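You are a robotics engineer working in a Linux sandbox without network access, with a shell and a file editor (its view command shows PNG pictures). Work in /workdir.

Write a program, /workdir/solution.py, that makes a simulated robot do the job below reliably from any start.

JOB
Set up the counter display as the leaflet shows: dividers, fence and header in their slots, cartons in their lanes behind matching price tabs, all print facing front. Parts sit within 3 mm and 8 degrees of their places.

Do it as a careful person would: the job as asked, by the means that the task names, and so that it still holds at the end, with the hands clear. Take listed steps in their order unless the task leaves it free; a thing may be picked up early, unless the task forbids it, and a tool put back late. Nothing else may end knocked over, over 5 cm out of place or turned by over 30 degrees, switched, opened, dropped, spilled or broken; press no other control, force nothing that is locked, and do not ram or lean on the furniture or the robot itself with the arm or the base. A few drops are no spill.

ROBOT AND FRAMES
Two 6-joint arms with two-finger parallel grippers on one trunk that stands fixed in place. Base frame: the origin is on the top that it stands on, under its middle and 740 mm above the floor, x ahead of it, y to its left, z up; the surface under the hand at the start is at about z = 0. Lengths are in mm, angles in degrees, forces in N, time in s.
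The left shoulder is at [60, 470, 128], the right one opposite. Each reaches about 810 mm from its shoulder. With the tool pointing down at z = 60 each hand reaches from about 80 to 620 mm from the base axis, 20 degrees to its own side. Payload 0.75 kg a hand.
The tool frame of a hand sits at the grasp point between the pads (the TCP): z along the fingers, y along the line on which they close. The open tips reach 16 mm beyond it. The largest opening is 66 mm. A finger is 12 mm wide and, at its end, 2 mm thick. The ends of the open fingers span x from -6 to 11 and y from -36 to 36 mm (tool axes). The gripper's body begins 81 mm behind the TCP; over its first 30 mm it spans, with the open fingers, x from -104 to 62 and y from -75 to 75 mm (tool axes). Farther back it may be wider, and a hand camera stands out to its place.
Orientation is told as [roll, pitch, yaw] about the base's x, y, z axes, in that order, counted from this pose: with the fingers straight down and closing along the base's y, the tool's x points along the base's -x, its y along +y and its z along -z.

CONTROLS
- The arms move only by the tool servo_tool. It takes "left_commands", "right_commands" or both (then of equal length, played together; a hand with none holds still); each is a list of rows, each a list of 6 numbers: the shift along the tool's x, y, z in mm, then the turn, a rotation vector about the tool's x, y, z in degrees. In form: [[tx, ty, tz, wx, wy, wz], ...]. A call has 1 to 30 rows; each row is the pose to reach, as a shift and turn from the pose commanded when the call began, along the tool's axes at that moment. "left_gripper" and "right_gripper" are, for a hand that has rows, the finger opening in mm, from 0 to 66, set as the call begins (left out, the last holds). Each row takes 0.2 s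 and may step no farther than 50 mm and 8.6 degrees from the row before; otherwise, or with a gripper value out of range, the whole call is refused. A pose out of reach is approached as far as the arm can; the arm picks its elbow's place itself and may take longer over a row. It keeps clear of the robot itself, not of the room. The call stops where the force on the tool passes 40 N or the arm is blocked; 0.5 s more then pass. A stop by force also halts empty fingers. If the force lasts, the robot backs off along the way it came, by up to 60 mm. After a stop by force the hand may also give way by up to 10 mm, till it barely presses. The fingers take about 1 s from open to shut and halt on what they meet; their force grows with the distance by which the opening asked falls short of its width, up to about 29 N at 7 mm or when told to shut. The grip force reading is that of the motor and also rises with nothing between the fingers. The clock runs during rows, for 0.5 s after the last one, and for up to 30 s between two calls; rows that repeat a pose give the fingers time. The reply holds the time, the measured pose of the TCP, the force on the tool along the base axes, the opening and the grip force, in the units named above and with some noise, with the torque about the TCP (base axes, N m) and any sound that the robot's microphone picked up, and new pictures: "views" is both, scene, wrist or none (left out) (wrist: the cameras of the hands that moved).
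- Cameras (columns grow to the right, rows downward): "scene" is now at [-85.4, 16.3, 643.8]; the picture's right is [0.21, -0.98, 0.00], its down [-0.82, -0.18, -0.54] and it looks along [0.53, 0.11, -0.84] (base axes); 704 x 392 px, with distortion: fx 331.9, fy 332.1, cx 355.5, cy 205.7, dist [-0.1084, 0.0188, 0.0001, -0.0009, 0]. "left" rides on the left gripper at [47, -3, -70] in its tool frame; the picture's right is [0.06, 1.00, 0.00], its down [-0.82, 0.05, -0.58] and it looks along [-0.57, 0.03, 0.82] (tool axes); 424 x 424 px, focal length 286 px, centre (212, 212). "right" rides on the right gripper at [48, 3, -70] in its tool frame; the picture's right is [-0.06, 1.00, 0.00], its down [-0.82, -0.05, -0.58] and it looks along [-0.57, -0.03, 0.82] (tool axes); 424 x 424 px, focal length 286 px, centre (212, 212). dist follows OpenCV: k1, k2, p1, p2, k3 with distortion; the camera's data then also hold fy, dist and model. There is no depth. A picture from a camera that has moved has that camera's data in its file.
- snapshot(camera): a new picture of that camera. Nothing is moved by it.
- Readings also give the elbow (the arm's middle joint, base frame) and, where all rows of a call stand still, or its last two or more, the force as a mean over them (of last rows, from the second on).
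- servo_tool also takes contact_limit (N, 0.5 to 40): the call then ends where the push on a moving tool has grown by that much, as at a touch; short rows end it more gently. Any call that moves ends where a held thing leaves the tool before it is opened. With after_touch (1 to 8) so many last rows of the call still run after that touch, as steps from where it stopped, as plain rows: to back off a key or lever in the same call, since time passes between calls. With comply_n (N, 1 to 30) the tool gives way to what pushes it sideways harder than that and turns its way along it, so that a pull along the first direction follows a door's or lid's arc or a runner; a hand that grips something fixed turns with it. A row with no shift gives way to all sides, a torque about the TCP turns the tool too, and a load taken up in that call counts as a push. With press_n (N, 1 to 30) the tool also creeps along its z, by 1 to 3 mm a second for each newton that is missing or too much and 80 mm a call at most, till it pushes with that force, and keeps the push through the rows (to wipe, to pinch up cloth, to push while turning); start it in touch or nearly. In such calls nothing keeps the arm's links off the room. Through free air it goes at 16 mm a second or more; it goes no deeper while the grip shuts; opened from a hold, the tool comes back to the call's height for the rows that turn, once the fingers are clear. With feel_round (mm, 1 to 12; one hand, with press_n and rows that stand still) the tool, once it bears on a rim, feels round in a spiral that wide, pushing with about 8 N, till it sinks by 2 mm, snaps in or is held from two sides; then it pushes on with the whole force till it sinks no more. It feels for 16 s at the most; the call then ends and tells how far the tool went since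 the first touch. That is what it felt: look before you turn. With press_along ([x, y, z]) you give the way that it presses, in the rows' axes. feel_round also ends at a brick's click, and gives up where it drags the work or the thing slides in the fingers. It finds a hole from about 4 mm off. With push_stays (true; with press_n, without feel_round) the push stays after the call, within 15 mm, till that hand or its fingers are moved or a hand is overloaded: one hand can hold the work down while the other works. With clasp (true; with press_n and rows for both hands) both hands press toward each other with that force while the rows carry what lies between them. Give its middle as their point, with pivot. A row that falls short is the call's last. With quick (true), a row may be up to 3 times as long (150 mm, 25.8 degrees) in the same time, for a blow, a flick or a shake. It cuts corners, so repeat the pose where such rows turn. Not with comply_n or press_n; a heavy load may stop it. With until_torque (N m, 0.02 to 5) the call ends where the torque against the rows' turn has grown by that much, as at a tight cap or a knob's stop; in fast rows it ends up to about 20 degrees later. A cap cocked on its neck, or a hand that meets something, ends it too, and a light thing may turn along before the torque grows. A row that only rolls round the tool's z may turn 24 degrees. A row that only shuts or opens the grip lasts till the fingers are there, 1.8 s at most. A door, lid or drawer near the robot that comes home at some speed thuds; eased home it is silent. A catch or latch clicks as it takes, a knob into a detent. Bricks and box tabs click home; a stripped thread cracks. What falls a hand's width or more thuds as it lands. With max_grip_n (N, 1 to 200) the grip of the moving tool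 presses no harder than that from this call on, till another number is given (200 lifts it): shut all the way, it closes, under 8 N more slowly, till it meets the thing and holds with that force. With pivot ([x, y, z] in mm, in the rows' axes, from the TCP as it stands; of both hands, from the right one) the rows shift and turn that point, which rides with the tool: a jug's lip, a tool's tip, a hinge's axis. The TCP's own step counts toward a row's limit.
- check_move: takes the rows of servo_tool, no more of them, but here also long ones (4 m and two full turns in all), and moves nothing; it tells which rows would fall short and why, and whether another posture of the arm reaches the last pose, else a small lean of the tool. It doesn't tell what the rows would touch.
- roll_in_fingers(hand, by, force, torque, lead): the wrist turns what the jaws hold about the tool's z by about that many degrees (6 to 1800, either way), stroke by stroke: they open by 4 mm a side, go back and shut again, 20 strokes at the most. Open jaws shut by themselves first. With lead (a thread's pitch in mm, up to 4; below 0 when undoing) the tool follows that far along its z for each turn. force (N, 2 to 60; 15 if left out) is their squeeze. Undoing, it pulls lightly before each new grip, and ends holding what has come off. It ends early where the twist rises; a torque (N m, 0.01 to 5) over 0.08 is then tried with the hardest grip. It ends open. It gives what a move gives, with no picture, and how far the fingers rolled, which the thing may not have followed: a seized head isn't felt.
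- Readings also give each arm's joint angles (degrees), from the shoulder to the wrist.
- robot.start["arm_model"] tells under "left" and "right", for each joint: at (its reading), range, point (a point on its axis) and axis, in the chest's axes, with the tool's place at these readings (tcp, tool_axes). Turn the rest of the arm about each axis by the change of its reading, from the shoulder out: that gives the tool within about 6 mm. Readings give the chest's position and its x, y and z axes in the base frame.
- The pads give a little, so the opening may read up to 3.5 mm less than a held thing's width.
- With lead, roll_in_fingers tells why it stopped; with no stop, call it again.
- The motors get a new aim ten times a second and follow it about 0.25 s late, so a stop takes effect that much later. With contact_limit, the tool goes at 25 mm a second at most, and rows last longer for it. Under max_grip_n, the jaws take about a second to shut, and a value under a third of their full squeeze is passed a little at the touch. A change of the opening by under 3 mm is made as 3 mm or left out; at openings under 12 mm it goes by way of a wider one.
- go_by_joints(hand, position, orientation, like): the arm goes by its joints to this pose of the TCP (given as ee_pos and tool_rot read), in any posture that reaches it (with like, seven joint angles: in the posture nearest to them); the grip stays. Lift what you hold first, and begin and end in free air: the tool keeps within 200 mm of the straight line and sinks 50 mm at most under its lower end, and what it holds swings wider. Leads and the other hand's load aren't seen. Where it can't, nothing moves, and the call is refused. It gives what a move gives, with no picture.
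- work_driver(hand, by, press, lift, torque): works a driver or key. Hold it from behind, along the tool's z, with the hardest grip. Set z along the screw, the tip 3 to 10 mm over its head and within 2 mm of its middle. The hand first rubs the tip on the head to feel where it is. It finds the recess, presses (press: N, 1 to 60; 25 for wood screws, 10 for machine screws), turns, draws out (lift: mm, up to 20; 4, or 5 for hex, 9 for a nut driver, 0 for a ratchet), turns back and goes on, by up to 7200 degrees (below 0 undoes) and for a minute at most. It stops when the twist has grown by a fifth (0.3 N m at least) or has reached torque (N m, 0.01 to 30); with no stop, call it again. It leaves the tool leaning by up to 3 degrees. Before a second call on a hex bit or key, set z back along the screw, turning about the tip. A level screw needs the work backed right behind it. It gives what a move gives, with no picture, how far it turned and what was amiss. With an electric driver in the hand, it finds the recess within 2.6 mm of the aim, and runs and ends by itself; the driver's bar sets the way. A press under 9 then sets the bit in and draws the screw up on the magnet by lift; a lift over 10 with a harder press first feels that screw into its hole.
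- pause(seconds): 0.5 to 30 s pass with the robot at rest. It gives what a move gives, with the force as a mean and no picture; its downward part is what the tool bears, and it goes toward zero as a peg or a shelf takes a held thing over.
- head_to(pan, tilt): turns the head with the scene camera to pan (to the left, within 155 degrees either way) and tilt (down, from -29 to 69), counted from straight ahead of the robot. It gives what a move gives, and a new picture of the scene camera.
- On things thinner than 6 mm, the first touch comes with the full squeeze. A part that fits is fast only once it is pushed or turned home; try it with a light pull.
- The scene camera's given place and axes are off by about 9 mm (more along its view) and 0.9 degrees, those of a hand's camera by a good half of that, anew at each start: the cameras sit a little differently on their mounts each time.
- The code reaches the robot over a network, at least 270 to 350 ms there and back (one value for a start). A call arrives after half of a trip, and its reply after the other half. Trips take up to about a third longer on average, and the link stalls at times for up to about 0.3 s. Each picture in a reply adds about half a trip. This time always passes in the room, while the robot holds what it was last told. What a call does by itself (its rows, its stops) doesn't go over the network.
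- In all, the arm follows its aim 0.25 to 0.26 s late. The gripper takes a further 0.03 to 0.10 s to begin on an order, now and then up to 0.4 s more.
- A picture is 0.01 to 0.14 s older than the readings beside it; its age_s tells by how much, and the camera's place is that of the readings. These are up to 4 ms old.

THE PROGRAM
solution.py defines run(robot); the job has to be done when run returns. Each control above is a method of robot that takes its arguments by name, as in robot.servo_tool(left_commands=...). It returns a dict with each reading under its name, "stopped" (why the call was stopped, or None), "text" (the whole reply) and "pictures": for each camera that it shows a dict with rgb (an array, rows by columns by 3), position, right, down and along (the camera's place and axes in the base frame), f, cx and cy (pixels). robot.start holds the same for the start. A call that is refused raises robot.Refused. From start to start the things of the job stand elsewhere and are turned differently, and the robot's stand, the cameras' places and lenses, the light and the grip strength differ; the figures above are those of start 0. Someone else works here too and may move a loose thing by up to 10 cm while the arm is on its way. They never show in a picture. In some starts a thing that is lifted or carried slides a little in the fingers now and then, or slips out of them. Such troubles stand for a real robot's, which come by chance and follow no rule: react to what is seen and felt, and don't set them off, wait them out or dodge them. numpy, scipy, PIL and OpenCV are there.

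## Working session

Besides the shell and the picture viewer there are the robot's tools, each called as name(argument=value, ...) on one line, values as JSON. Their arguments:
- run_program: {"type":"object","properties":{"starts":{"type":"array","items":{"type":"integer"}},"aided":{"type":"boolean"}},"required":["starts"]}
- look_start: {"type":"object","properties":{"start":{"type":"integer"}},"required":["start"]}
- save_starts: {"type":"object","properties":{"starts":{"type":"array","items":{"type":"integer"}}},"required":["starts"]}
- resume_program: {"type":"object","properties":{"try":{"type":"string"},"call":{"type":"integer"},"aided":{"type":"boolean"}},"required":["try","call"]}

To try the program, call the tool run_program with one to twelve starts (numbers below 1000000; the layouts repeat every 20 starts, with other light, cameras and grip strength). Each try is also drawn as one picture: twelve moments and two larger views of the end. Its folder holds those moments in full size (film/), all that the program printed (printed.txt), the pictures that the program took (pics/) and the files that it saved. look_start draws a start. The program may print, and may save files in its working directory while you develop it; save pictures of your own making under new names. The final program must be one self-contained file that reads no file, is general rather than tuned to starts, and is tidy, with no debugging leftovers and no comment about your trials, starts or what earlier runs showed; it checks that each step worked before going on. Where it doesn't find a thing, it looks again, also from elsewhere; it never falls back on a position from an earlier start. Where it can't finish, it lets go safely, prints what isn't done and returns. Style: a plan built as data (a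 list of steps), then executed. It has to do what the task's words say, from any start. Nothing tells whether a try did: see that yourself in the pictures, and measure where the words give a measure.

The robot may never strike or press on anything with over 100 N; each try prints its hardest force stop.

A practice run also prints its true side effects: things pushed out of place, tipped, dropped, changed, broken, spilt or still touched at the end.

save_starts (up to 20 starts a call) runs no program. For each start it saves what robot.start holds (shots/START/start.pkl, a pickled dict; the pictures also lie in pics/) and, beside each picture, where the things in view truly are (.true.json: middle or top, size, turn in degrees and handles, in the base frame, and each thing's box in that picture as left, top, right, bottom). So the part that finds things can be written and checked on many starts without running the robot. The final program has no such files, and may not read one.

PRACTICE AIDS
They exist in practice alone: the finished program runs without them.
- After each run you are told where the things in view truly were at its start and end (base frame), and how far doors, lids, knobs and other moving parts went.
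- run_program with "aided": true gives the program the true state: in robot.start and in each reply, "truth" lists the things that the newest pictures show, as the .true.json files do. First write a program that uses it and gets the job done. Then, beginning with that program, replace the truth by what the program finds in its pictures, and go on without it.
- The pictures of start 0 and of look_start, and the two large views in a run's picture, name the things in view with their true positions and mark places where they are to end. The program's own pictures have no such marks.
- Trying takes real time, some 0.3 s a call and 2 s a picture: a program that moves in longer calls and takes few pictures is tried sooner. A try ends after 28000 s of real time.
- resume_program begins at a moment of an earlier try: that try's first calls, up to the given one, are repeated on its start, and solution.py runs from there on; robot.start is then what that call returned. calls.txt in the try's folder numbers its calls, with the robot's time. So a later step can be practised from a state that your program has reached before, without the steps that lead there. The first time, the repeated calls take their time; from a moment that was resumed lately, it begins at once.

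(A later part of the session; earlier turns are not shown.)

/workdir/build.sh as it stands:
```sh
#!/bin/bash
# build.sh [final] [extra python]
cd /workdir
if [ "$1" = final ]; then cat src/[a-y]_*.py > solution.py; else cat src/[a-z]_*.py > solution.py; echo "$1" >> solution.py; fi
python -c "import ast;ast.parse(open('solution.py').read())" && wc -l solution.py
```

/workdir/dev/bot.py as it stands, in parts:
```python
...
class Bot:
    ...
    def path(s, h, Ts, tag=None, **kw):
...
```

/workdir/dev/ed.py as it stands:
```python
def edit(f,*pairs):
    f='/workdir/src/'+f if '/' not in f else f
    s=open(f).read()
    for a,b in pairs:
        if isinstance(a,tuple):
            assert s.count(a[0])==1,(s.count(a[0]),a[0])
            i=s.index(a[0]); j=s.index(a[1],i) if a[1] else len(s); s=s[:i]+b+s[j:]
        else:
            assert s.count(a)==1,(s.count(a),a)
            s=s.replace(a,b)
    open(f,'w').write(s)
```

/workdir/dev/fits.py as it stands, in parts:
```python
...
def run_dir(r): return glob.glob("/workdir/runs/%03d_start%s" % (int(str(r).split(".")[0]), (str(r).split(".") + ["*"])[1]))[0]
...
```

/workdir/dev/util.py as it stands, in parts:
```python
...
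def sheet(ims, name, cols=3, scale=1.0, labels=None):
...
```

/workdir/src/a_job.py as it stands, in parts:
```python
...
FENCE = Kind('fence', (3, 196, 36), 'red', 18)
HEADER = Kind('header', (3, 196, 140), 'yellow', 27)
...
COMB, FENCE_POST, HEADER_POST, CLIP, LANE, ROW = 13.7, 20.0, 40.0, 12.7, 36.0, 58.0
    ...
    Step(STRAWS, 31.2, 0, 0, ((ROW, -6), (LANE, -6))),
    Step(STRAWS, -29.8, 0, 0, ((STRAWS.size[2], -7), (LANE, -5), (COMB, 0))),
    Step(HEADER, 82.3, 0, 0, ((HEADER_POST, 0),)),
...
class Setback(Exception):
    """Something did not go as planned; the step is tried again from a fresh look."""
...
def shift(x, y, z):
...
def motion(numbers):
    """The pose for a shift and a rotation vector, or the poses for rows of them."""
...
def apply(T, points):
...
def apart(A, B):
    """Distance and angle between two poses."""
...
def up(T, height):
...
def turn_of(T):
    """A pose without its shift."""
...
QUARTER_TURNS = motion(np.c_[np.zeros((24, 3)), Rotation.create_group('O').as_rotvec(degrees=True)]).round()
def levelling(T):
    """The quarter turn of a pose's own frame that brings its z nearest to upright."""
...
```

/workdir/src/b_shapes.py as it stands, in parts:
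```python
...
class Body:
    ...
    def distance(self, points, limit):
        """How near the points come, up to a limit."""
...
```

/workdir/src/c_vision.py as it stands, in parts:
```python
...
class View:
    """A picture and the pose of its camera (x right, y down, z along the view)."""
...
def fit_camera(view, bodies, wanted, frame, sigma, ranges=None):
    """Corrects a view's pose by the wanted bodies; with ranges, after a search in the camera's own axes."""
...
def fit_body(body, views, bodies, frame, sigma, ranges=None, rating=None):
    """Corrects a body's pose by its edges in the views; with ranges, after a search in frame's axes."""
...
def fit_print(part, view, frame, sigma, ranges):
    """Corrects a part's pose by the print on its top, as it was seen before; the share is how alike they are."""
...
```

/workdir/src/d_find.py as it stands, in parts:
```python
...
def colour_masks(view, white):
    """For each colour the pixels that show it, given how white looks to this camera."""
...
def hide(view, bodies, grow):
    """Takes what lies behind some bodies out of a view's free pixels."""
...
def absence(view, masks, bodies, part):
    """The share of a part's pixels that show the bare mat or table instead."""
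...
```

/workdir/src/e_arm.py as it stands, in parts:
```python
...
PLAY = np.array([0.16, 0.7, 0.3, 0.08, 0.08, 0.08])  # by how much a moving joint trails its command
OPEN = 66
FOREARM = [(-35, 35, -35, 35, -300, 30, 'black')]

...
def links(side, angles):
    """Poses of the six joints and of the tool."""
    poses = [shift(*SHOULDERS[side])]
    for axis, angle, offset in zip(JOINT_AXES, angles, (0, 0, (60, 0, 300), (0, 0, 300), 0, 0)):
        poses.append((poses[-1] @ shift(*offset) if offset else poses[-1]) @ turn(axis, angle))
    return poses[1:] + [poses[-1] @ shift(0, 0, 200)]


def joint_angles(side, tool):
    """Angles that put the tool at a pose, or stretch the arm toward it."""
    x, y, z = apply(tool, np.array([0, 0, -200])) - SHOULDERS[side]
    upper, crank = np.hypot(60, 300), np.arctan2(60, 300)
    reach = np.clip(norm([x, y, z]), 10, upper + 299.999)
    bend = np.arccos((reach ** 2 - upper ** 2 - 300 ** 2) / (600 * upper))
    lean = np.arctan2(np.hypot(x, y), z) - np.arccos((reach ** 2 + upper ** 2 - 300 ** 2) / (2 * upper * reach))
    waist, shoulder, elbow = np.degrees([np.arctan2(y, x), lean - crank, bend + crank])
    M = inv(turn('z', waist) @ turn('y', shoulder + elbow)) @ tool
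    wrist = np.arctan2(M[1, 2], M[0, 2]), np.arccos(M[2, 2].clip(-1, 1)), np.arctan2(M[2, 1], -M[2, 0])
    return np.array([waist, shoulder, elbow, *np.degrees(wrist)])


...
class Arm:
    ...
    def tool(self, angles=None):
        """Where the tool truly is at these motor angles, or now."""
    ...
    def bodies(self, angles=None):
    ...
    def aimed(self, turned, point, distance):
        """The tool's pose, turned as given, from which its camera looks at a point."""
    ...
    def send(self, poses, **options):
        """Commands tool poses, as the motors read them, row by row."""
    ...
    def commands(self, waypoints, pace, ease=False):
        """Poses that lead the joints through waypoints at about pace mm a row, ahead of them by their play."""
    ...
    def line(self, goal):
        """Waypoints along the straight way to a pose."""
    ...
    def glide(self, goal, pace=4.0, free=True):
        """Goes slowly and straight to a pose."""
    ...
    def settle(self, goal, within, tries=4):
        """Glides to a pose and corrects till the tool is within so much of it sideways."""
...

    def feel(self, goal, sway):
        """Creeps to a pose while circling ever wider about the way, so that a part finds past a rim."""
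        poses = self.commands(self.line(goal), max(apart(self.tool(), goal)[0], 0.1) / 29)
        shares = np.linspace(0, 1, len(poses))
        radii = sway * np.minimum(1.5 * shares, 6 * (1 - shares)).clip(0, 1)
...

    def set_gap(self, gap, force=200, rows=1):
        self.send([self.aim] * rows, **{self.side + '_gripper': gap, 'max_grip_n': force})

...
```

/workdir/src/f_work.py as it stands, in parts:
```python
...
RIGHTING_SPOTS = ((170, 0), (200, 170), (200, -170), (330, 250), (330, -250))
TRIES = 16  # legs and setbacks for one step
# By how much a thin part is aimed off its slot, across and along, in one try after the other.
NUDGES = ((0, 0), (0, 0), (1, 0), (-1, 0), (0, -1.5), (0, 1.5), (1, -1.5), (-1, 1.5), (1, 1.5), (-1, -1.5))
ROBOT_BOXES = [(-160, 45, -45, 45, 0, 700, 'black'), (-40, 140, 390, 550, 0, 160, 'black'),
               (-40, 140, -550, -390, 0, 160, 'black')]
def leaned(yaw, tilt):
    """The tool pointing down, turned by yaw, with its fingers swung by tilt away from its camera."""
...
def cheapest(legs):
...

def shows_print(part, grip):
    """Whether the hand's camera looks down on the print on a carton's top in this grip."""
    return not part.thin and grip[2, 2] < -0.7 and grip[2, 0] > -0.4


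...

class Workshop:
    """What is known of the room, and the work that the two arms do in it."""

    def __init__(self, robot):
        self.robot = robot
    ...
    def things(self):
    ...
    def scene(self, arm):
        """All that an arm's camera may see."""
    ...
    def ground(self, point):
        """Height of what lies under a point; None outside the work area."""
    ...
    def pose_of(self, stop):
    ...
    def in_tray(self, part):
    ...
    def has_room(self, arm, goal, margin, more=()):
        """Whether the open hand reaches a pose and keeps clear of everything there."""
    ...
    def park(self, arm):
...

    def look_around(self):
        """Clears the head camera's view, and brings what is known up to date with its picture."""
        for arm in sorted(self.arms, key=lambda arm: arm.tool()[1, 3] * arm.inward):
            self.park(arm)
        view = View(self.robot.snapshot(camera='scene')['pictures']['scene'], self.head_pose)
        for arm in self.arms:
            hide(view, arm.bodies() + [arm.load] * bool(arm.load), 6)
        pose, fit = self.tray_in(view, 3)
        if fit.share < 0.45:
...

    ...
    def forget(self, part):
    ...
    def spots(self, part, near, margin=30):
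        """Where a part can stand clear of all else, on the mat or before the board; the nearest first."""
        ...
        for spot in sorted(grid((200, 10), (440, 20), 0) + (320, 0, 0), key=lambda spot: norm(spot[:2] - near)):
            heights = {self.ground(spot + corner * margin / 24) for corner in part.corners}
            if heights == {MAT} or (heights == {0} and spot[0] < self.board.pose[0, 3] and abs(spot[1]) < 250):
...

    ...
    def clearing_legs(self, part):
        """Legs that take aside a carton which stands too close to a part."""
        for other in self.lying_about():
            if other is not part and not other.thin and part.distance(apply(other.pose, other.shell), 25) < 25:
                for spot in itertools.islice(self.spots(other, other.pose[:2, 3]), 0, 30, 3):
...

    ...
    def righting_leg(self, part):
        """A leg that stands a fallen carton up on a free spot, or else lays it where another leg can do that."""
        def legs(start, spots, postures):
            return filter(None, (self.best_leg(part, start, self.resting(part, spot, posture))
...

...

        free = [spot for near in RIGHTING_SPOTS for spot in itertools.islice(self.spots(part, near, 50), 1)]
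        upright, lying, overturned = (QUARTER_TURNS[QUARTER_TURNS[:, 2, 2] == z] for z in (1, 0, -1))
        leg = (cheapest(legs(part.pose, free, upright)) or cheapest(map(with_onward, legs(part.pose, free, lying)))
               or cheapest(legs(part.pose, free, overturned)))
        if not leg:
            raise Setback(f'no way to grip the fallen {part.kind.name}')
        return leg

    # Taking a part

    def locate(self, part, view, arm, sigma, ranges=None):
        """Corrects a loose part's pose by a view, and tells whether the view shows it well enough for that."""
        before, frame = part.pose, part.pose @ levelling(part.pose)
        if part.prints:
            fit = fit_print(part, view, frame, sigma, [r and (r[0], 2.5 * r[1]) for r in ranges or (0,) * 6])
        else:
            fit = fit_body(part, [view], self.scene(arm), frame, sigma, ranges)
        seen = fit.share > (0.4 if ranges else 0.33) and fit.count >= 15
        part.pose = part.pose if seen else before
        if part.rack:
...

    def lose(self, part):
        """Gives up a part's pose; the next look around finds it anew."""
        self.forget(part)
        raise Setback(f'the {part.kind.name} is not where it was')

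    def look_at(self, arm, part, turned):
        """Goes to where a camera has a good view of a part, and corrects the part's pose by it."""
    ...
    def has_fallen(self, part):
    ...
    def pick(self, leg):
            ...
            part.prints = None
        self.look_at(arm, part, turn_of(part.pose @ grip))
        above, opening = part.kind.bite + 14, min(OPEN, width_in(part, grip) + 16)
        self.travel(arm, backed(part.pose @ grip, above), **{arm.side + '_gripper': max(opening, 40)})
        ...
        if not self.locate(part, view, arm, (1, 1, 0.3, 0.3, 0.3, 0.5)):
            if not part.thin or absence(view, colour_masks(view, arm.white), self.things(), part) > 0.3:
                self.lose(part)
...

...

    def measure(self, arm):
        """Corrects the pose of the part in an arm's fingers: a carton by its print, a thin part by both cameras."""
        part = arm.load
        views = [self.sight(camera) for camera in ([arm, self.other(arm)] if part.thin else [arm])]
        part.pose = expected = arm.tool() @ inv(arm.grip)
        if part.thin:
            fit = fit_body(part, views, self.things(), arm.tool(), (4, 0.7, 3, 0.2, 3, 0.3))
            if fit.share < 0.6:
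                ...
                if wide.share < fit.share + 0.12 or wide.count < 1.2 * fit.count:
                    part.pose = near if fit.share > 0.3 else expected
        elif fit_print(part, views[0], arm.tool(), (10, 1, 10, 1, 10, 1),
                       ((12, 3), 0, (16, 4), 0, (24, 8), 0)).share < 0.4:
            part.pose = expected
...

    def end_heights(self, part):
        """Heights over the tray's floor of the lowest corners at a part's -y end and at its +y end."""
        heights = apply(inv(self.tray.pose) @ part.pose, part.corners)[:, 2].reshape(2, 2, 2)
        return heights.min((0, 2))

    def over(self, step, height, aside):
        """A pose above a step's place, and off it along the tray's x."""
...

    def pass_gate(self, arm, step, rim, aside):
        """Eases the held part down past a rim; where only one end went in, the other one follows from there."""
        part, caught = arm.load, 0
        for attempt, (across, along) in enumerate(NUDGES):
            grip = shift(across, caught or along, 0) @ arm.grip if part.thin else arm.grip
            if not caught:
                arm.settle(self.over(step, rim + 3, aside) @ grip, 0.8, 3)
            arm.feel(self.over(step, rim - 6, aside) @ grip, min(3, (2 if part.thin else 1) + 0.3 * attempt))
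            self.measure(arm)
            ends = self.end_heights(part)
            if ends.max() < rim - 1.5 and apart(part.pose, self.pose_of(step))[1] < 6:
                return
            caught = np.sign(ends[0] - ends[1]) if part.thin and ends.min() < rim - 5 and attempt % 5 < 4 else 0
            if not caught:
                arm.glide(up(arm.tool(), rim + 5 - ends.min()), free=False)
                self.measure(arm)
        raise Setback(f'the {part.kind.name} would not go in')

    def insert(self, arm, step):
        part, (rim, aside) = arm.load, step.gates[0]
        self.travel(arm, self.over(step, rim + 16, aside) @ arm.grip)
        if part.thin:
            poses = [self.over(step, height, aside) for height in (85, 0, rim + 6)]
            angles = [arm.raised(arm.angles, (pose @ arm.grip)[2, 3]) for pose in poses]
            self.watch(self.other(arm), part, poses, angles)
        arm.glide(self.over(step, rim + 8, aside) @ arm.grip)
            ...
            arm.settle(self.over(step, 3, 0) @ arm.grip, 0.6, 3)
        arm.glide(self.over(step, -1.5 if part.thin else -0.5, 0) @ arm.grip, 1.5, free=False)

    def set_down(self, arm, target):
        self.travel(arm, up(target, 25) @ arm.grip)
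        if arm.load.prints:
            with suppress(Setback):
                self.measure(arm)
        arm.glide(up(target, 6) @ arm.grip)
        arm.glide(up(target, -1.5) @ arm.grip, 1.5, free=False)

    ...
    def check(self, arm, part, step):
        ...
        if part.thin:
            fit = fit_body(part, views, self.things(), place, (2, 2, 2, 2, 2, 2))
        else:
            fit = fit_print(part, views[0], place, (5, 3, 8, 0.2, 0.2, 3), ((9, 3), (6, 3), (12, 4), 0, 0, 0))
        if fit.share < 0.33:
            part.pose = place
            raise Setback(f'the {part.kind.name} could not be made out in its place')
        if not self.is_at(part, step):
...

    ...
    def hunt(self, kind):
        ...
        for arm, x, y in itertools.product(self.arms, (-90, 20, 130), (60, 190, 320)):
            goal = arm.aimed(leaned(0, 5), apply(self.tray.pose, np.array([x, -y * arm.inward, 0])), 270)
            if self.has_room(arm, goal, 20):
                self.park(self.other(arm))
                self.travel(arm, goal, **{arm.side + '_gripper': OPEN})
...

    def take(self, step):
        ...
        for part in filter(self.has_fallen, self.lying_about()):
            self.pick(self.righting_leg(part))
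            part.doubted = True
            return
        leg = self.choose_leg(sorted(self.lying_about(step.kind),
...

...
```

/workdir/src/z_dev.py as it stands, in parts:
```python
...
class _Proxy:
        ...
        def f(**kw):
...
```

```bash
cd /workdir/dev && for s in 141 142 146; do echo == $s; ./tr 15.$s 170 | grep -v 'cam sight\|tray_in\|REPLY' | awk '/PLACED 15/{f=1} f' | grep -v 'locate\|print side' | head -40; done
```

```text
== 141
[603 1287s] PLACED 15 straw carton [-1.0 0.9 -0.3 0.0 -0.0 -0.1]
[606 1298s] LEG header ('right', 'final', 9, 'yaw 90 tilt -30') cpu 96
[608 1302s] LEG header ('right', 'final', 9, 'yaw 90 tilt -30') cpu 96
[616 1320s] settle right [0.4 -0.4 0.8 -0.2 0.2 -0.2]
[618 1324s] glide right [-0.7 1.2 -2.7 0.2 0.4 0.4] F [0.3 -0.1 -3.6]
[623 1334s] #278 body measure header 0.8 293 moved [0.7 -0.1 -4.1 0.2 0.0 -0.2] at [82.0 -1.6 120.3 -0.3 -0.4 -0.0]
[625 1338s] settle right [0.7 0.0 1.0 0.1 -0.2 -0.2]
[626 1344s] feel right [-1.7 3.0 2.7 0.4 -0.1 -0.0] F [2.4 3. 6.7]
[628 1344s] #281 body measure header 0.7 302 moved [-0.4 0.1 -0. 0.8 2.4 -0.0] at [80.7 2.1 107.1 -2.0 -0.9 -0.5]
[629 1352s] feel right [0.1 -2.9 5.5 -0.0 -0.3 -0.2] F [0.9 0.5 -0.7]
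[631 1352s] #285 body measure header 0.7 231 moved [-0.4 0.0 -0.3 0.0 0.5 0.] at [81.5 -1.9 110.0 -0.6 -0.4 -0.3]
[632 1355s] glide right [1.1 -1.3 -4.4 -0.1 0.3 -0.2] F [-1.1 -0.9 -2.8]
[634 1355s] #289 body measure header 0.6 230 moved [0.1 -0. -0.5 -0.4 0.1 -0.0] at [80.5 -3.3 112.3 -1.0 0.2 -0.2]
[637 1360s] settle right [-0.6 -0.0 -0.3 -0.0 0.2 -0.0]
[638 1367s] feel right [1.0 0.4 7.1 0.7 -0.0 -0.4] F [0. -0.6 8.]
[640 1367s] #292 body measure header 0.7 248 moved [-0.0 -0.6 0.7 -0.9 0.8 -0.1] at [83.2 1.2 110.5 -0.2 0.6 0.1]
[641 1370s] glide right [0.1 -0.9 -1.9 0.0 0.4 -0.0] F [-1. -0.8 -2.8]
[643 1370s] #296 body measure header 0.7 262 moved [-0.5 -0.2 0.0 0.1 -0.0 -0.2] at [82.2 1.4 114.1 -0.2 0.7 0.1]
[646 1375s] settle right [0.2 -0.5 -1.4 -0.0 0.0 0.0]
[647 1381s] feel right [-0.7 2.1 2.8 0.4 -0.1 -0.0] F [1.8 2.1 4.9]
[649 1381s] #300 body measure header 0.7 252 moved [0.6 -0.7 -0.7 0.5 2.6 0.3] at [80.9 -0.3 106.6 -2.2 -0.4 -0.5]
[650 1390s] feel right [0.6 -2.2 4.9 0.0 -0.5 -0.1] F [1. 0.6 -1.5]
[652 1390s] #304 body measure header 0.6 236 moved [-0.2 0.0 -0.5 -0.1 0.2 -0.0] at [82.1 -1.1 109.4 -0.3 -0.4 -0.0]
[653 1393s] glide right [0.8 -0.7 -1.4 0.1 0.1 -0.0] F [-0.3 -0.3 -2.4]
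[655 1393s] #308 body measure header 0.7 247 moved [-0.1 -0.1 -0.1 -0.2 -0.0 0.0] at [81.9 -0.9 114.9 -0.1 -0.2 0.1]
[658 1398s] settle right [0.1 -0.2 0.4 -0.0 0.0 -0.1]
[659 1405s] feel right [0.8 0.8 6.6 0.9 -0.2 -0.4] F [-0.1 -1.5 6.4]
[661 1405s] #311 body measure header 0.7 242 moved [-0.5 0.7 1.3 -0.3 1.0 -0.3] at [81.6 3.7 110.5 -0.2 -0.1 -0.0]
[662 1407s] glide right [-0. -0.4 -3.6 -0.1 0.2 0.0] F [0.6 0.4 -3.1]
[664 1407s] #315 body measure header 0.7 246 moved [0.6 -0.8 -1.0 0.0 -0.2 0.2] at [81.2 2.6 112.5 -0.2 0.0 -0.2]
[666 1412s] settle right [0.2 -0.6 -0.3 -0.1 -0. -0.2]
[667 1418s] feel right [-0.7 3.1 3.3 0.6 0.0 -0.0] F [2.2 3.3 5.3]
[669 1418s] #319 body measure header 0.7 242 moved [0.5 -0.5 0.3 0.2 2.3 0.2] at [82.1 0.1 106.8 -1.7 -0.0 -0.3]
[671 1428s] feel right [0.8 -3.1 1.8 0.0 -0.5 -0.0] F [1.3 0.5 -1.7]
[673 1428s] #323 body measure header 0.7 233 moved [-0.1 0.2 -0.3 0.1 0.1 -0.1] at [81.7 -1.3 106.2 -0.1 -0.8 0.0]
[674 1436s] glide right [2.8 -1.9 2.5 0.1 -0.3 -0.3] F [-0.5 -1. 2.3]
[676 1440s] glide right [-0.5 0.6 -1.4 0.1 0.1 0.2] F [0.4 0.2 -2.1]
[678 1440s] #327 body check header 0.8 294 moved [-0.7 -0.2 0.2 -0.0 -1.5 -0.3] at [81.5 -0.2 70.2 -0.0 -1.5 -0.3]
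[678 1440s] PLACED 16 header [-0.7 -0.2 0.2 -0.0 -1.5 -0.3]
== 142
[586 1206s] PLACED 15 straw carton [-0.9 -0.3 -0.1 -0.0 -0. -0.3]
[589 1217s] LEG header ('right', 'final', 9, 'yaw 90 tilt -30') cpu 91
[591 1221s] LEG header ('right', 'final', 9, 'yaw 90 tilt -30') cpu 91
[600 1240s] settle right [-0.0 -0.1 -0.0 -0.0 -0.1 0.0]
[602 1244s] glide right [-1.2 0.5 -2.7 0.3 -0.2 0.3] F [0.6 0.1 -3.6]
[607 1253s] #278 body measure header 0.6 164 moved [1.7 -0.1 -1.2 0.5 0.0 -0.0] at [84.7 -1.8 116.9 -0.3 -0.6 -0.1]
[610 1257s] settle right [0.7 0.6 -1.3 0.3 -0.0 -0.0]
[611 1264s] feel right [-0.5 0.1 2.8 0.1 -0.1 0.1] F [4.4 2.9 1.3]
[613 1264s] #281 body measure header 0.6 157 moved [0.6 -0.0 0.4 0.3 -0.0 -0.0] at [82.5 0.5 106.2 0.1 -0.5 0.1]
[614 1271s] glide right [0.7 -0.2 1.8 0.0 -0.3 -0.0] F [0.5 0.1 2.2]
[616 1275s] glide right [0.1 0.0 -3.0 -0.1 0.0 0.1] F [-2.2 -1.6 -1.5]
[618 1275s] #285 body check header 0.9 267 moved [1.6 0.1 -0.3 0.0 -1.6 -0.0] at [83.9 0.1 69.6 0.0 -1.6 -0.0]
[618 1275s] PLACED 16 header [1.6 0.1 -0.3 0.0 -1.6 -0.0]
== 146
[584 1252s] PLACED 15 straw carton [-0.5 -1.8 -0.2 0.0 0.0 -0.0]
[587 1263s] LEG header ('right', 'final', 9, 'yaw 90 tilt -30') cpu 87
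[589 1267s] LEG header ('right', 'final', 9, 'yaw 90 tilt -30') cpu 87
[597 1286s] settle right [0.6 0.4 0.9 0.0 0.1 0.2]
[599 1290s] glide right [-0.8 0.2 -2.7 0.2 0. -0.0] F [1.5 0.8 -2.1]
[604 1299s] #289 body measure header 0.7 236 moved [0.5 -0.1 -1.8 0.6 0.0 -0.1] at [85.2 -1.8 117.1 -0.4 -0.8 -0.8]
[606 1303s] settle right [0.0 0.1 -0.9 -0.1 0.0 0.0]
[607 1310s] feel right [0.3 -0.5 5.5 0.3 -0.3 -0.0] F [4.9 3.7 3.8]
[609 1310s] #292 body measure header 0.7 206 moved [-0.0 -0.0 -0.5 -0.2 0.4 0.1] at [83.8 -0.9 110.0 -0.1 -0.1 -0.2]
[610 1313s] glide right [-1.2 0.2 -0.1 0.1 -0.0 0.2] F [-3.5 -2.4 -2.1]
[612 1313s] #296 body measure header 0.7 222 moved [0.2 0.0 -0.3 0.0 -0.0 -0.0] at [84.3 -0.5 115.9 0.0 -0.3 -0.1]
[614 1317s] settle right [-0.4 -0.4 0.1 0.0 0.0 0.1]
[615 1324s] feel right [-0.3 0.9 -1.9 0.0 0.3 0.0] F [2.7 1.7 1.]
[617 1324s] #299 body measure header 0.7 162 moved [-0.1 0.1 0.0 0.2 -0.1 0.0] at [82.6 1.2 101.9 0.1 0.0 -0.0]
[618 1331s] glide right [-0.2 0.8 2.5 0.0 0.0 -0.0] F [0.7 2.3 1.7]
[620 1336s] glide right [0.7 0.3 -2.7 -0.2 0.2 -0.1] F [-3.6 -2.8 -2.1]
[622 1336s] #303 body check header 0.8 214 moved [1.5 -2.1 0.8 0.0 -0.8 -0.2] at [83.8 -2.1 70.8 0.0 -0.8 -0.2]
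[622 1336s] PLACED 16 header [1.5 -2.1 0.8 0.0 -0.8 -0.2]
```

```bash
cd /workdir/dev && python feels.py 15; ls ../runs/015_start144 | head -30 | tr '\n' ' '; ls ../runs/015_start144/pics | awk -F_ '$1>=646 && $1<=684' | grep png | tr '\n' ' '
```

```text
015_start140 [1, 1, 1, 6]
015_start141 [1, 1, 1, 3, 1, 1, 1, 1, 1, 1, 2, 1, 1, 2, 2, 3, 8]
015_start142 [1, 1, 1, 1, 1, 2, 1, 1, 1, 1, 2, 2, 1, 2, 2, 4, 1]
015_start143 [1, 1]
015_start144 [1, 1, 1, 1, 1, 1, 2, 1, 1, 1, 2, 1, 1, 2, 2]
015_start145 [1, 1, 1, 1, 1, 1, 1, 1, 1, 1, 2, 1, 2, 2, 4, 8, 7]
015_start146 [4, 1, 1, 1, 1, 1, 1, 1, 1, 1, 2, 1, 1, 2, 2, 5, 2]
015_start147 [1, 1, 1, 1, 4, 1, 1, 1, 1, 1, 2, 1, 1, 2, 2, 3, 13]
015_start148 [1, 1, 1, 1, 6, 1, 3, 1, 1, 1, 2, 1, 1, 2, 2, 8, 10]
015_start149 [1, 1, 1, 1, 2, 1, 2, 2]
015_start150 [1, 1, 1, 1, 4, 1, 1, 4, 1]
015_start152 [1, 1, 1, 2, 1, 1, 1, 1, 1, 1, 2, 1, 1, 2, 4, 3, 6]
0 divider [-0.76 -0.2 ] [0.31 0.33]
1 divider [-0.86 -0.14] [0.31 0.36]
2 divider [-0.86 -0.36] [0.36 0.44]
3 divider [-0.86 -0.43] [0.32 0.18]
4 fence [-0.3  -0.45] [0.23 0.37]
5 purple tab [-0.4  -0.24] [0.21 4.75]
6 teal tab [-0.25  0.74] [0.14 0.89]
7 orange tab [-0.37  1.25] [0.32 1.08]
16 header [ 0.29 -1.2 ] [0.77 1.03]
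calls.txt film film.png fits pics printed.txt shop1006.pkl shop1009.pkl shop1042.pkl shop1045.pkl shop1078.pkl shop1081.pkl shop1114.pkl shop1117.pkl shop1150.pkl shop116.pkl shop144.pkl shop171.pkl shop201.pkl shop241.pkl shop275.pkl shop287.pkl shop291.pkl shop317.pkl shop321.pkl shop33.pkl shop354.pkl shop383.pkl shop4.pkl shop402.pkl 647_left.png 650_scene.png 652_left.png 655_left.png 657_left.png 663_left.png 667_left.png 672_left.png 677_left.png 683_left.png 
```

```bash
cd /workdir/dev && python - <<'EOF'
from fits import *
d=run_dir('15.144')
fs=['647_left','650_scene','652_left','655_left','657_left','663_left']
fs=sorted(glob.glob(d+'/pics/*.png'),key=lambda f:int(f.split('/')[-1].split('_')[0]))
fs=[f for f in fs if 645<=int(f.split('/')[-1].split('_')[0])<=690]
ims=[cv2.imread(f)[...,::-1] for f in fs]
ims=[cv2.resize(i[:, 156:548] if i.shape[1]>500 else i,(300,300)) for i in ims]
sheet(ims[:10],'f',5,1,[f.split('/')[-1] for f in fs][:10])
EOF
```

```text
(no output)
```

View /workdir/pics/f.png

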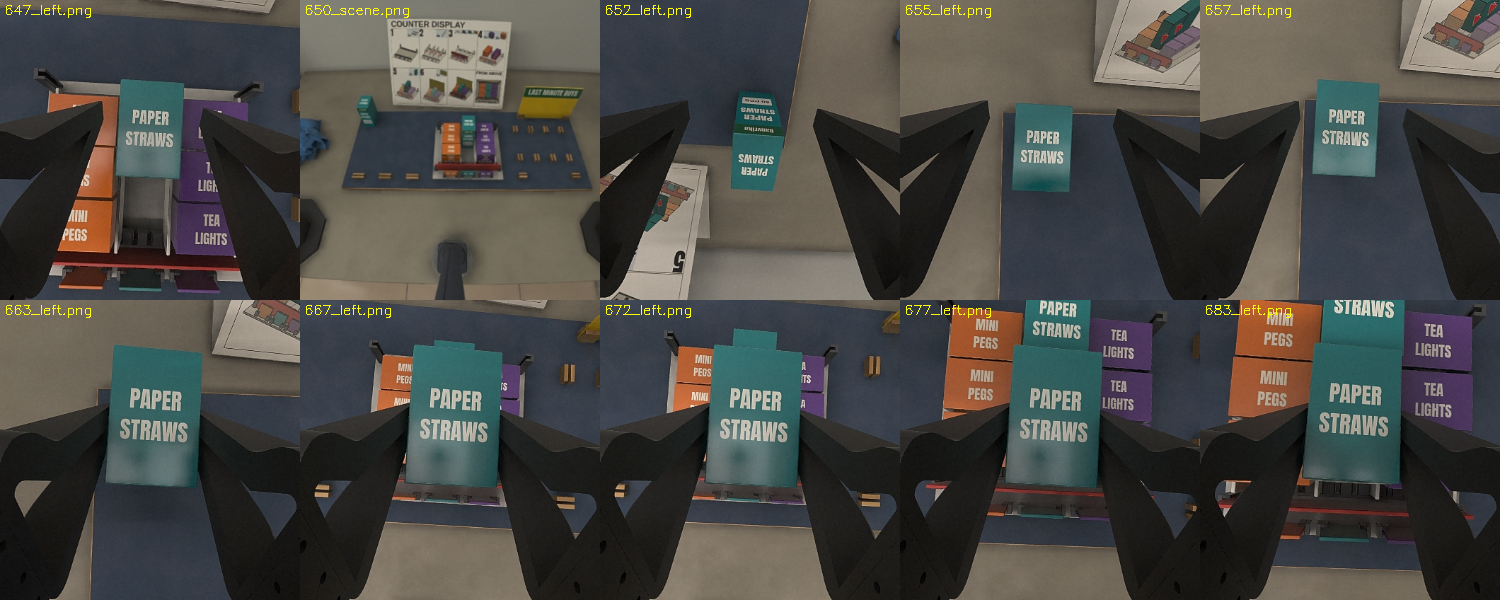

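```bash
cd /workdir/dev && python - <<'EOF'
from fits import *
d=run_dir('15.144')
fs=sorted(glob.glob(d+'/pics/*.png'),key=lambda f:int(f.split('/')[-1].split('_')[0]))
fs=[f for f in fs if 690<=int(f.split('/')[-1].split('_')[0])][:16]
ims=[cv2.imread(f)[...,::-1] for f in fs]
ims=[cv2.resize(i[100:300, 256:456] if i.shape[1]>500 else i,(240,240)) for i in ims]
sheet(ims[:12],'f',6,1,[f.split('/')[-1] for f in fs][:12])
EOF
```

```text
(no output)
```

View /workdir/pics/f.png

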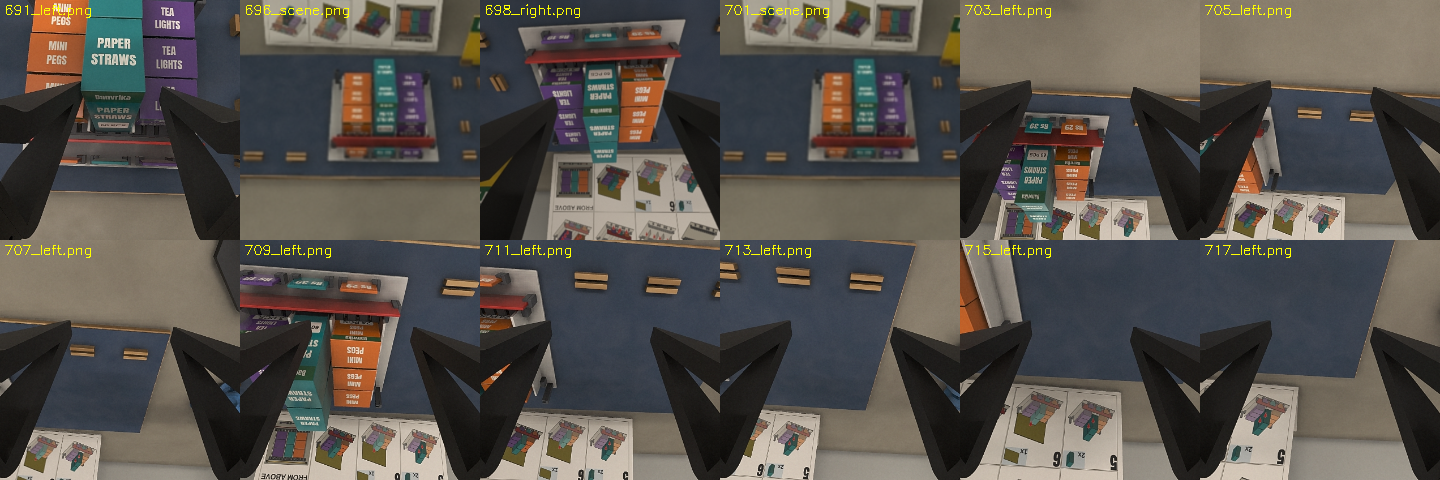

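```bash
cd /workdir/dev && cat > /tmp/e3.py <<'EOF'
import sys; sys.path.insert(0,'/workdir/dev')
from ed import edit
edit('a_job.py', ("(LANE, -5), (COMB, 0))),", "(LANE, -5), (COMB, 1.5))),"))
edit('e_arm.py', (("    def feel(self", "    def set_gap("), '''    def feel(self, goal, quick, slow):
        """Creeps to a pose while the wrist sways by two rotation vectors, so that a part finds past a rim."""
        poses = self.commands(self.line(goal), max(apart(self.tool(), goal)[0], 0.1) / 59)
        shares = np.linspace(0, 1, len(poses))[:, None]
        turns = np.sin(42 * shares) * quick + np.sin(15.7 * shares) * slow
        turns *= np.minimum(0.4 + shares, 12 * (1 - shares)).clip(0, 1)
        self.send(list(poses @ shift(*WRIST) @ motion(np.c_[0 * turns, turns]) @ shift(*-WRIST)))

'''),
 ("OPEN = 66\n", "WRIST = np.array([0, 0, -200])  # where its three axes meet, in the tool frame\nOPEN = 66\n"),
 ("[poses[-1] @ shift(0, 0, 200)]", "[poses[-1] @ shift(*-WRIST)]"),
 ("apply(tool, np.array([0, 0, -200]))", "apply(tool, WRIST)"))
edit('f_work.py',
 (("# By how much a thin part is aimed", "ROBOT_BOXES"), "GATE_TRIES = 8\n"),
 ('''class Workshop:
''', '''def sways(part, grip, size, end):
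    """Turns about the wrist that sway a part's foot by size, across and along; an end that is in (1, -1) stays."""
    foot, kept, free = apply(inv(grip), part.half * [(0, 0, -1), (0, end, -1), (0, -end, -1)]) - WRIST
    across, along = (np.cross(foot, grip[axis, :3]) / (foot @ foot) for axis in (0, 1))
    if end:
        across = kept / norm(np.cross(kept, free))
    return np.degrees(size * across), np.degrees(0.8 * size * along)


class Workshop:
'''),
 ('''    def look_around(self):
''', '''    def head_view(self):
        view = View(self.robot.snapshot(camera='scene')['pictures']['scene'], self.head_pose)
        hide(view, [body for arm in self.arms for body in arm.bodies()], 6)
        return view

    def look_around(self):
'''),
 ('''        view = View(self.robot.snapshot(camera='scene')['pictures']['scene'], self.head_pose)
        for arm in self.arms:
            hide(view, arm.bodies() + [arm.load] * bool(arm.load), 6)
''', '''        view = self.head_view()
        hide(view, [arm.load for arm in self.arms if arm.load], 6)
'''),
 ("self.ground(spot + corner * margin / 24)", "self.ground(spot + corner * max(1.25, margin / 24))"),
 (("        free = [spot for near in RIGHTING_SPOTS", "    # Taking a part"), '''        upright, lying, overturned = (QUARTER_TURNS[QUARTER_TURNS[:, 2, 2] == z] for z in (1, 0, -1))
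        for margin in (50, 30, 15):
            free = [spot for near in RIGHTING_SPOTS for spot in itertools.islice(self.spots(part, near, margin), 1)]
            leg = (cheapest(legs(part.pose, free, upright)) or cheapest(map(with_onward, legs(part.pose, free, lying)))
                   or cheapest(legs(part.pose, free, overturned)))
            if leg:
                return leg
        for step, other in list(self.placed.items()):
            if not other.thin and is_close(part, other):
                self.loose.append(self.placed.pop(step))
        leg = next(filter(None, self.clearing_legs(part)), None)
        if not leg:
            raise Setback(f'no way to grip the fallen {part.kind.name}')
        return leg

'''),
 ('''        """A leg that stands a fallen carton up on a free spot, or else lays it where another leg can do that."""
''', '''        """A leg that stands a fallen carton up, lays it where another leg can do that, or else makes room for it."""
'''),
 ("not other.thin and part.distance(apply(other.pose, other.shell), 25) < 25:", "not other.thin and is_close(part, other) and not self.has_fallen(other):"),
 ('''def shows_print(part, grip):
''', '''def is_close(part, other):
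    return part.distance(apply(other.pose, other.shell), 25) < 25


def shows_print(part, grip):
'''),
 (("        before, frame = part.pose, part.pose @ levelling(part.pose)", "        part.pose = part.pose if seen else before"), '''        before, frame, bodies = part.pose, part.pose @ levelling(part.pose), self.scene(arm)
        rating = None if part.thin else partial(plainness, view, colour_masks(view, arm.white), bodies, part)
        if part.prints:
            seen = fit_print(part, view, frame, sigma, [r and (r[0], 2.5 * r[1]) for r in ranges or (0,) * 6]).share > 0.4
        else:
            fit = fit_body(part, [view], bodies, frame, sigma, ranges, rating)
            seen = fit.count >= 15 and fit.share > (1.25 - rating()[0] if rating else 0.4 if ranges else 0.33)
'''),
 ('''        """Gives up a part's pose; the next look around finds it anew."""
        self.forget(part)
''', '''        """Gives up a part's pose: a carton in the tray is inspected first, anything else is searched for anew."""
        if part.thin or part.doubted or not self.in_tray(part):
            self.forget(part)
        part.doubted = not part.thin
'''),
 ('''        self.look_at(arm, part, turn_of(part.pose @ grip))
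        above, opening''', '''        fallen = self.has_fallen(part)
        self.park(self.other(arm))
        if not fallen:
            self.look_at(arm, part, turn_of(part.pose @ grip))
        above, opening'''),
 ("            if not part.thin or absence(view,", "            if not (part.thin or fallen) or absence(view,"),
 ('''                    part.pose = near if fit.share > 0.3 else expected
''', '''                    part.pose = near if fit.share > 0.3 else expected
            self.face_on(part)
'''),
 ('''    def measure(self, arm):
''', '''    def face_on(self, part):
        """Corrects how far left or right the fence or the header is by the head camera: the hands look along them."""
        if part.kind in (FENCE, HEADER):
            view, before = self.head_view(), part.pose
            fit_camera(view, self.things(), [self.tray], self.tray.pose, (3, 3, 0.01, 0.01, 0.01, 0.5))
            if fit_body(part, [view], self.things(), part.pose, (0.01, 4, 0.01, 0.01, 0.01, 0.01)).share < 0.4:
                part.pose = before

    def measure(self, arm):
'''),
 (("    def end_heights(", "    def over("), '''    def end_heights(self, part):
        """How high over the tray's floor a part's foot reaches at its -y end and at its +y end."""
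        return apply(inv(self.tray.pose) @ part.pose, part.corners[::2])[:, 2].reshape(2, 2).max(0)

'''),
 (("    def pass_gate(", "    def insert("), '''    def pass_gate(self, arm, step, rim, aside):
        """Eases the held part down past a rim; where only one end went in, the part is moved toward that end."""
        part, end, along = arm.load, 0, 0
        for attempt in range(GATE_TRIES):
            grip = shift(0, along, 0) @ arm.grip
            if not end:
                arm.settle(self.over(step, rim + 3, aside) @ grip, 0.8, 3)
            goal = self.over(step, rim - 7.5, aside) @ grip
            if part.thin or attempt:
                arm.feel(goal, *sways(part, arm.grip, min(3, 1.8 + 0.4 * attempt), end))
            else:
                arm.glide(goal, 1, free=False)
            self.measure(arm)
            ends = self.end_heights(part)
            if ends.max() < rim - 3.5 and apart(part.pose, self.pose_of(step))[1] < 6:
                return
            end = np.sign(ends[0] - ends[1]) if part.thin and ends.min() < rim - 4.5 else 0
            along = np.clip(along + 1.2 * end, -3.6, 3.6)
            if not end or attempt % 3 == 2:
                end = 0
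                arm.glide(up(arm.tool(), rim + 6 - ends.min()), free=False)
                self.measure(arm)
        raise Setback(f'the {part.kind.name} would not go in')

'''),
 ('''        arm.glide(self.over(step, -1.5 if part.thin else -0.5, 0) @ arm.grip, 1.5, free=False)
''', '''        arm.glide(self.over(step, -1.5 if part.thin else -0.5, 0) @ arm.grip, 1.5, free=False)
        self.measure(arm)
        if self.end_heights(part).max() > 8:
            raise Setback(f'the {part.kind.name} did not go all the way down')
'''),
 ('''            fit = fit_body(part, views, self.things(), place, (2, 2, 2, 2, 2, 2))
''', '''            fit = fit_body(part, views, self.things(), place, (2, 2, 2, 2, 2, 2))
            self.face_on(part)
'''),
 ('''        if fit.share < 0.33:
            part.pose = place
''', '''        if fit.share < (0.33 if part.thin else 0.5):
            part.pose, part.doubted = place, not part.thin
'''),
 ('''            goal = arm.aimed(leaned(0, 5), apply(self.tray.pose, np.array([x, -y * arm.inward, 0])), 270)
            if self.has_room(arm, goal, 20):
''', '''            spot = apply(self.tray.pose, np.array([x, -y * arm.inward, 0]))
            goals = (arm.aimed(leaned(0, tilt), spot, 270) for tilt in (-25, -10, 5))
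            goal = next((goal for goal in goals if self.has_room(arm, goal, 20)), None)
            if goal is not None:
'''),
 ('''            self.pick(self.righting_leg(part))
            part.doubted = True
''', '''            leg = self.righting_leg(part)
            self.pick(leg)
            part.doubted = leg.part is part
'''))
EOF
python /tmp/e3.py && cd .. && ./build.sh "" && cd dev && cat dry.py | head -60
```

```text
1851 solution.py
from fits import *
G = globals(); import lib; L = lib.__dict__
OFF = lambda s: {0:(0,0),9:(0,0),12:(50,-100),13:(50,0),17:(50,0)}.get(s % 20,(50,-50))
class Fake:
    class Refused(Exception): pass
def make(s):
    d, parts = shot(s % 20); r = Fake(); r.start = d
    w = Workshop(r); off = OFF(s)
    for b in (w.tray,w.board,w.table,w.leaflet): b.pose = shift(295.3+off[0],5+off[1],FLOOR)
    parts.append(Part(LIGHTS, shift(340+off[0],174+off[1],41)))
    w.loose = parts
    if s > 100: parts[8].pose = shift(-38, 1, 0) @ parts[8].pose
    for p in parts:
        p.faced = True
        if p.thin: p.rack = Body(rack_boxes(p), p.pose); w.racks.append(p.rack)
    return w
LOG = []
def send(self, poses, **o):
    if self.side + '_gripper' in o: self.gap = o[self.side + '_gripper']
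    for p in poses[::2] + poses[-1:]:
        self.aim = self.reading = p; self.angles = joint_angles(self.side, p)
        if self.load: self.load.pose = self.tool() @ inv(self.grip)
        if W.other(self): LOG.append(clearance(self.points(self.angles, self.gap, self.load, self.grip), W.other(self).bodies(), 30))
    W.rows += len(poses) + 4
Arm.send = send
def set_gap(self, gap, force=200, rows=1): self.gap = gap or W.width
Arm.set_gap = set_gap
Arm.picture = lambda self: self.robot.start['pictures'][self.side]
L['PLAY'] = np.zeros(6)
L['fit_body'] = lambda *a, **k: Fit(1, 100, np.eye(6))
Workshop.look_around = lambda self: [self.park(a) for a in sorted(self.arms, key=lambda arm: arm.tool()[1, 3] * arm.inward)]
Workshop.sight = lambda self, arm: None
Workshop.survey = lambda self, *a: None
def wrap(cls, name, before=None, after=None):
    old = getattr(cls, name)
    def new(self, *a, **k):
        if before: before(self, *a, **k)
        r = old(self, *a, **k)
        if after: after(self, r, *a, **k)
        return r
    setattr(cls, name, new)
def gd(g): return 'y%.0f t%.0f' % (np.degrees(np.arctan2(-g[0, 1], g[1, 1])), np.degrees(np.arcsin(g[2, 0])))
L['fit_print'] = lambda *a, **k: Fit(1, 100, np.eye(6))
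L['learn_print'] = lambda part, v: setattr(part, 'prints', 1)
Workshop.inspect = lambda w, p: setattr(p, 'doubted', False)
def on_pick(w, leg):
    part = leg.part
    w.width = width_in(part, leg.grip)
    print(' | %s %s %s c%.0f %s' % (part.kind.name[:3], leg.arm.side[0], gd(leg.grip), leg.cost, '' if isinstance(leg.stop, Step) else leg.stop[:2, 3].round()), end='')
wrap(Workshop, 'pick', on_pick)
0 and wrap(Workshop, 'watch', after=lambda w, r, a, *k: print(' | watch', a.tool()[:3, 3].round(), gd(a.tool()), end=''))
if __name__ == '__main__':
  for s in map(int, sys.argv[1:]):
    W = make(s); W.rows = 0; LOG.clear(); t = time.time(); print('\nlayout', s, end='')
    for a in W.arms: a.send([shift(260, -420 * a.inward, 240) @ DOWN])
    W.ready = True; W.work(PLAN); W.finish(); print('\n  placed', len(W.placed), end='')
    print('\n  arm-arm %.0f rows %d cpu %.0f' % (min(LOG), W.rows, time.time() - t))
```

```bash
cd /workdir/dev && python - <<'EOF'
from ed import edit
edit('f_work.py', ('''        if arm.load.prints:
            with suppress(Setback):
                self.measure(arm)
''', '''        if arm.load.prints:
            with suppress(Setback):
                self.measure(arm)
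'''), ('''            part.pose = expected
            raise Setback(f'the {part.kind.name} has shifted in the fingers')
''', '''            part.pose, part.doubted = expected, True
            raise Setback(f'the {part.kind.name} has shifted in the fingers')
'''))
EOF
sed -i "s/^Workshop.survey = .*/&\nWorkshop.face_on = lambda self, p: None\nWorkshop.locate = lambda *a: True/" dry.py && python dry.py 0 12 2>&1 | cut -c1-900 && cd .. && ./build.sh ""
```

```text
layout 0 | div r y90 t38 c21  | div r y90 t20 c6  | div r y-90 t-20 c6  | div r y-90 t-20 c8  | fen r y90 t-0 c11  | pur l y-90 t-0 c22  | tea l y-90 t-0 c21  | ora l y-90 t10 c39  | tea l y180 t38 c23  | tea l y-0 t-20 c19  | tea l y-0 t-20 c24  | peg l y-0 t-0 c10  | peg l y-0 t-0 c10  | peg l y-0 t-0 c11  | str l y-0 t-20 c6  | str l y-0 t-0 c0  | hea r y90 t-30 c9 
  placed 17
  arm-arm 19 rows 3890 cpu 13

layout 12 | div r y-90 t-10 c5  | div r y-90 t-10 c5  | div r y-90 t-10 c5  | div r y-90 t-10 c5  | fen r y90 t-0 c14  | pur r y90 t-10 c28  | tea l y-90 t-20 c39  | ora l y-90 t-10 c26  | tea l y-0 t-0 c40 [170.   0.] | tea r y-0 t-0 c10  | tea l y-0 t-0 c40 [170.   0.] | tea r y-0 t-0 c10  | tea l y-0 t-0 c40 [170.   0.] | tea r y-0 t-0 c10  | peg l y180 t38 c27  | peg l y180 t30 c20  | peg l y-0 t-20 c42  | str l y-0 t-0 c30 [160.   0.] | str r y-0 t-0 c0  | str l y-0 t-0 c30 [160.   0.] | str r y-0 t-0 c0  | hea r y90 t-20 c6 
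  placed 17
  arm-arm 23 rows 4499 cpu 17
1851 solution.py
```

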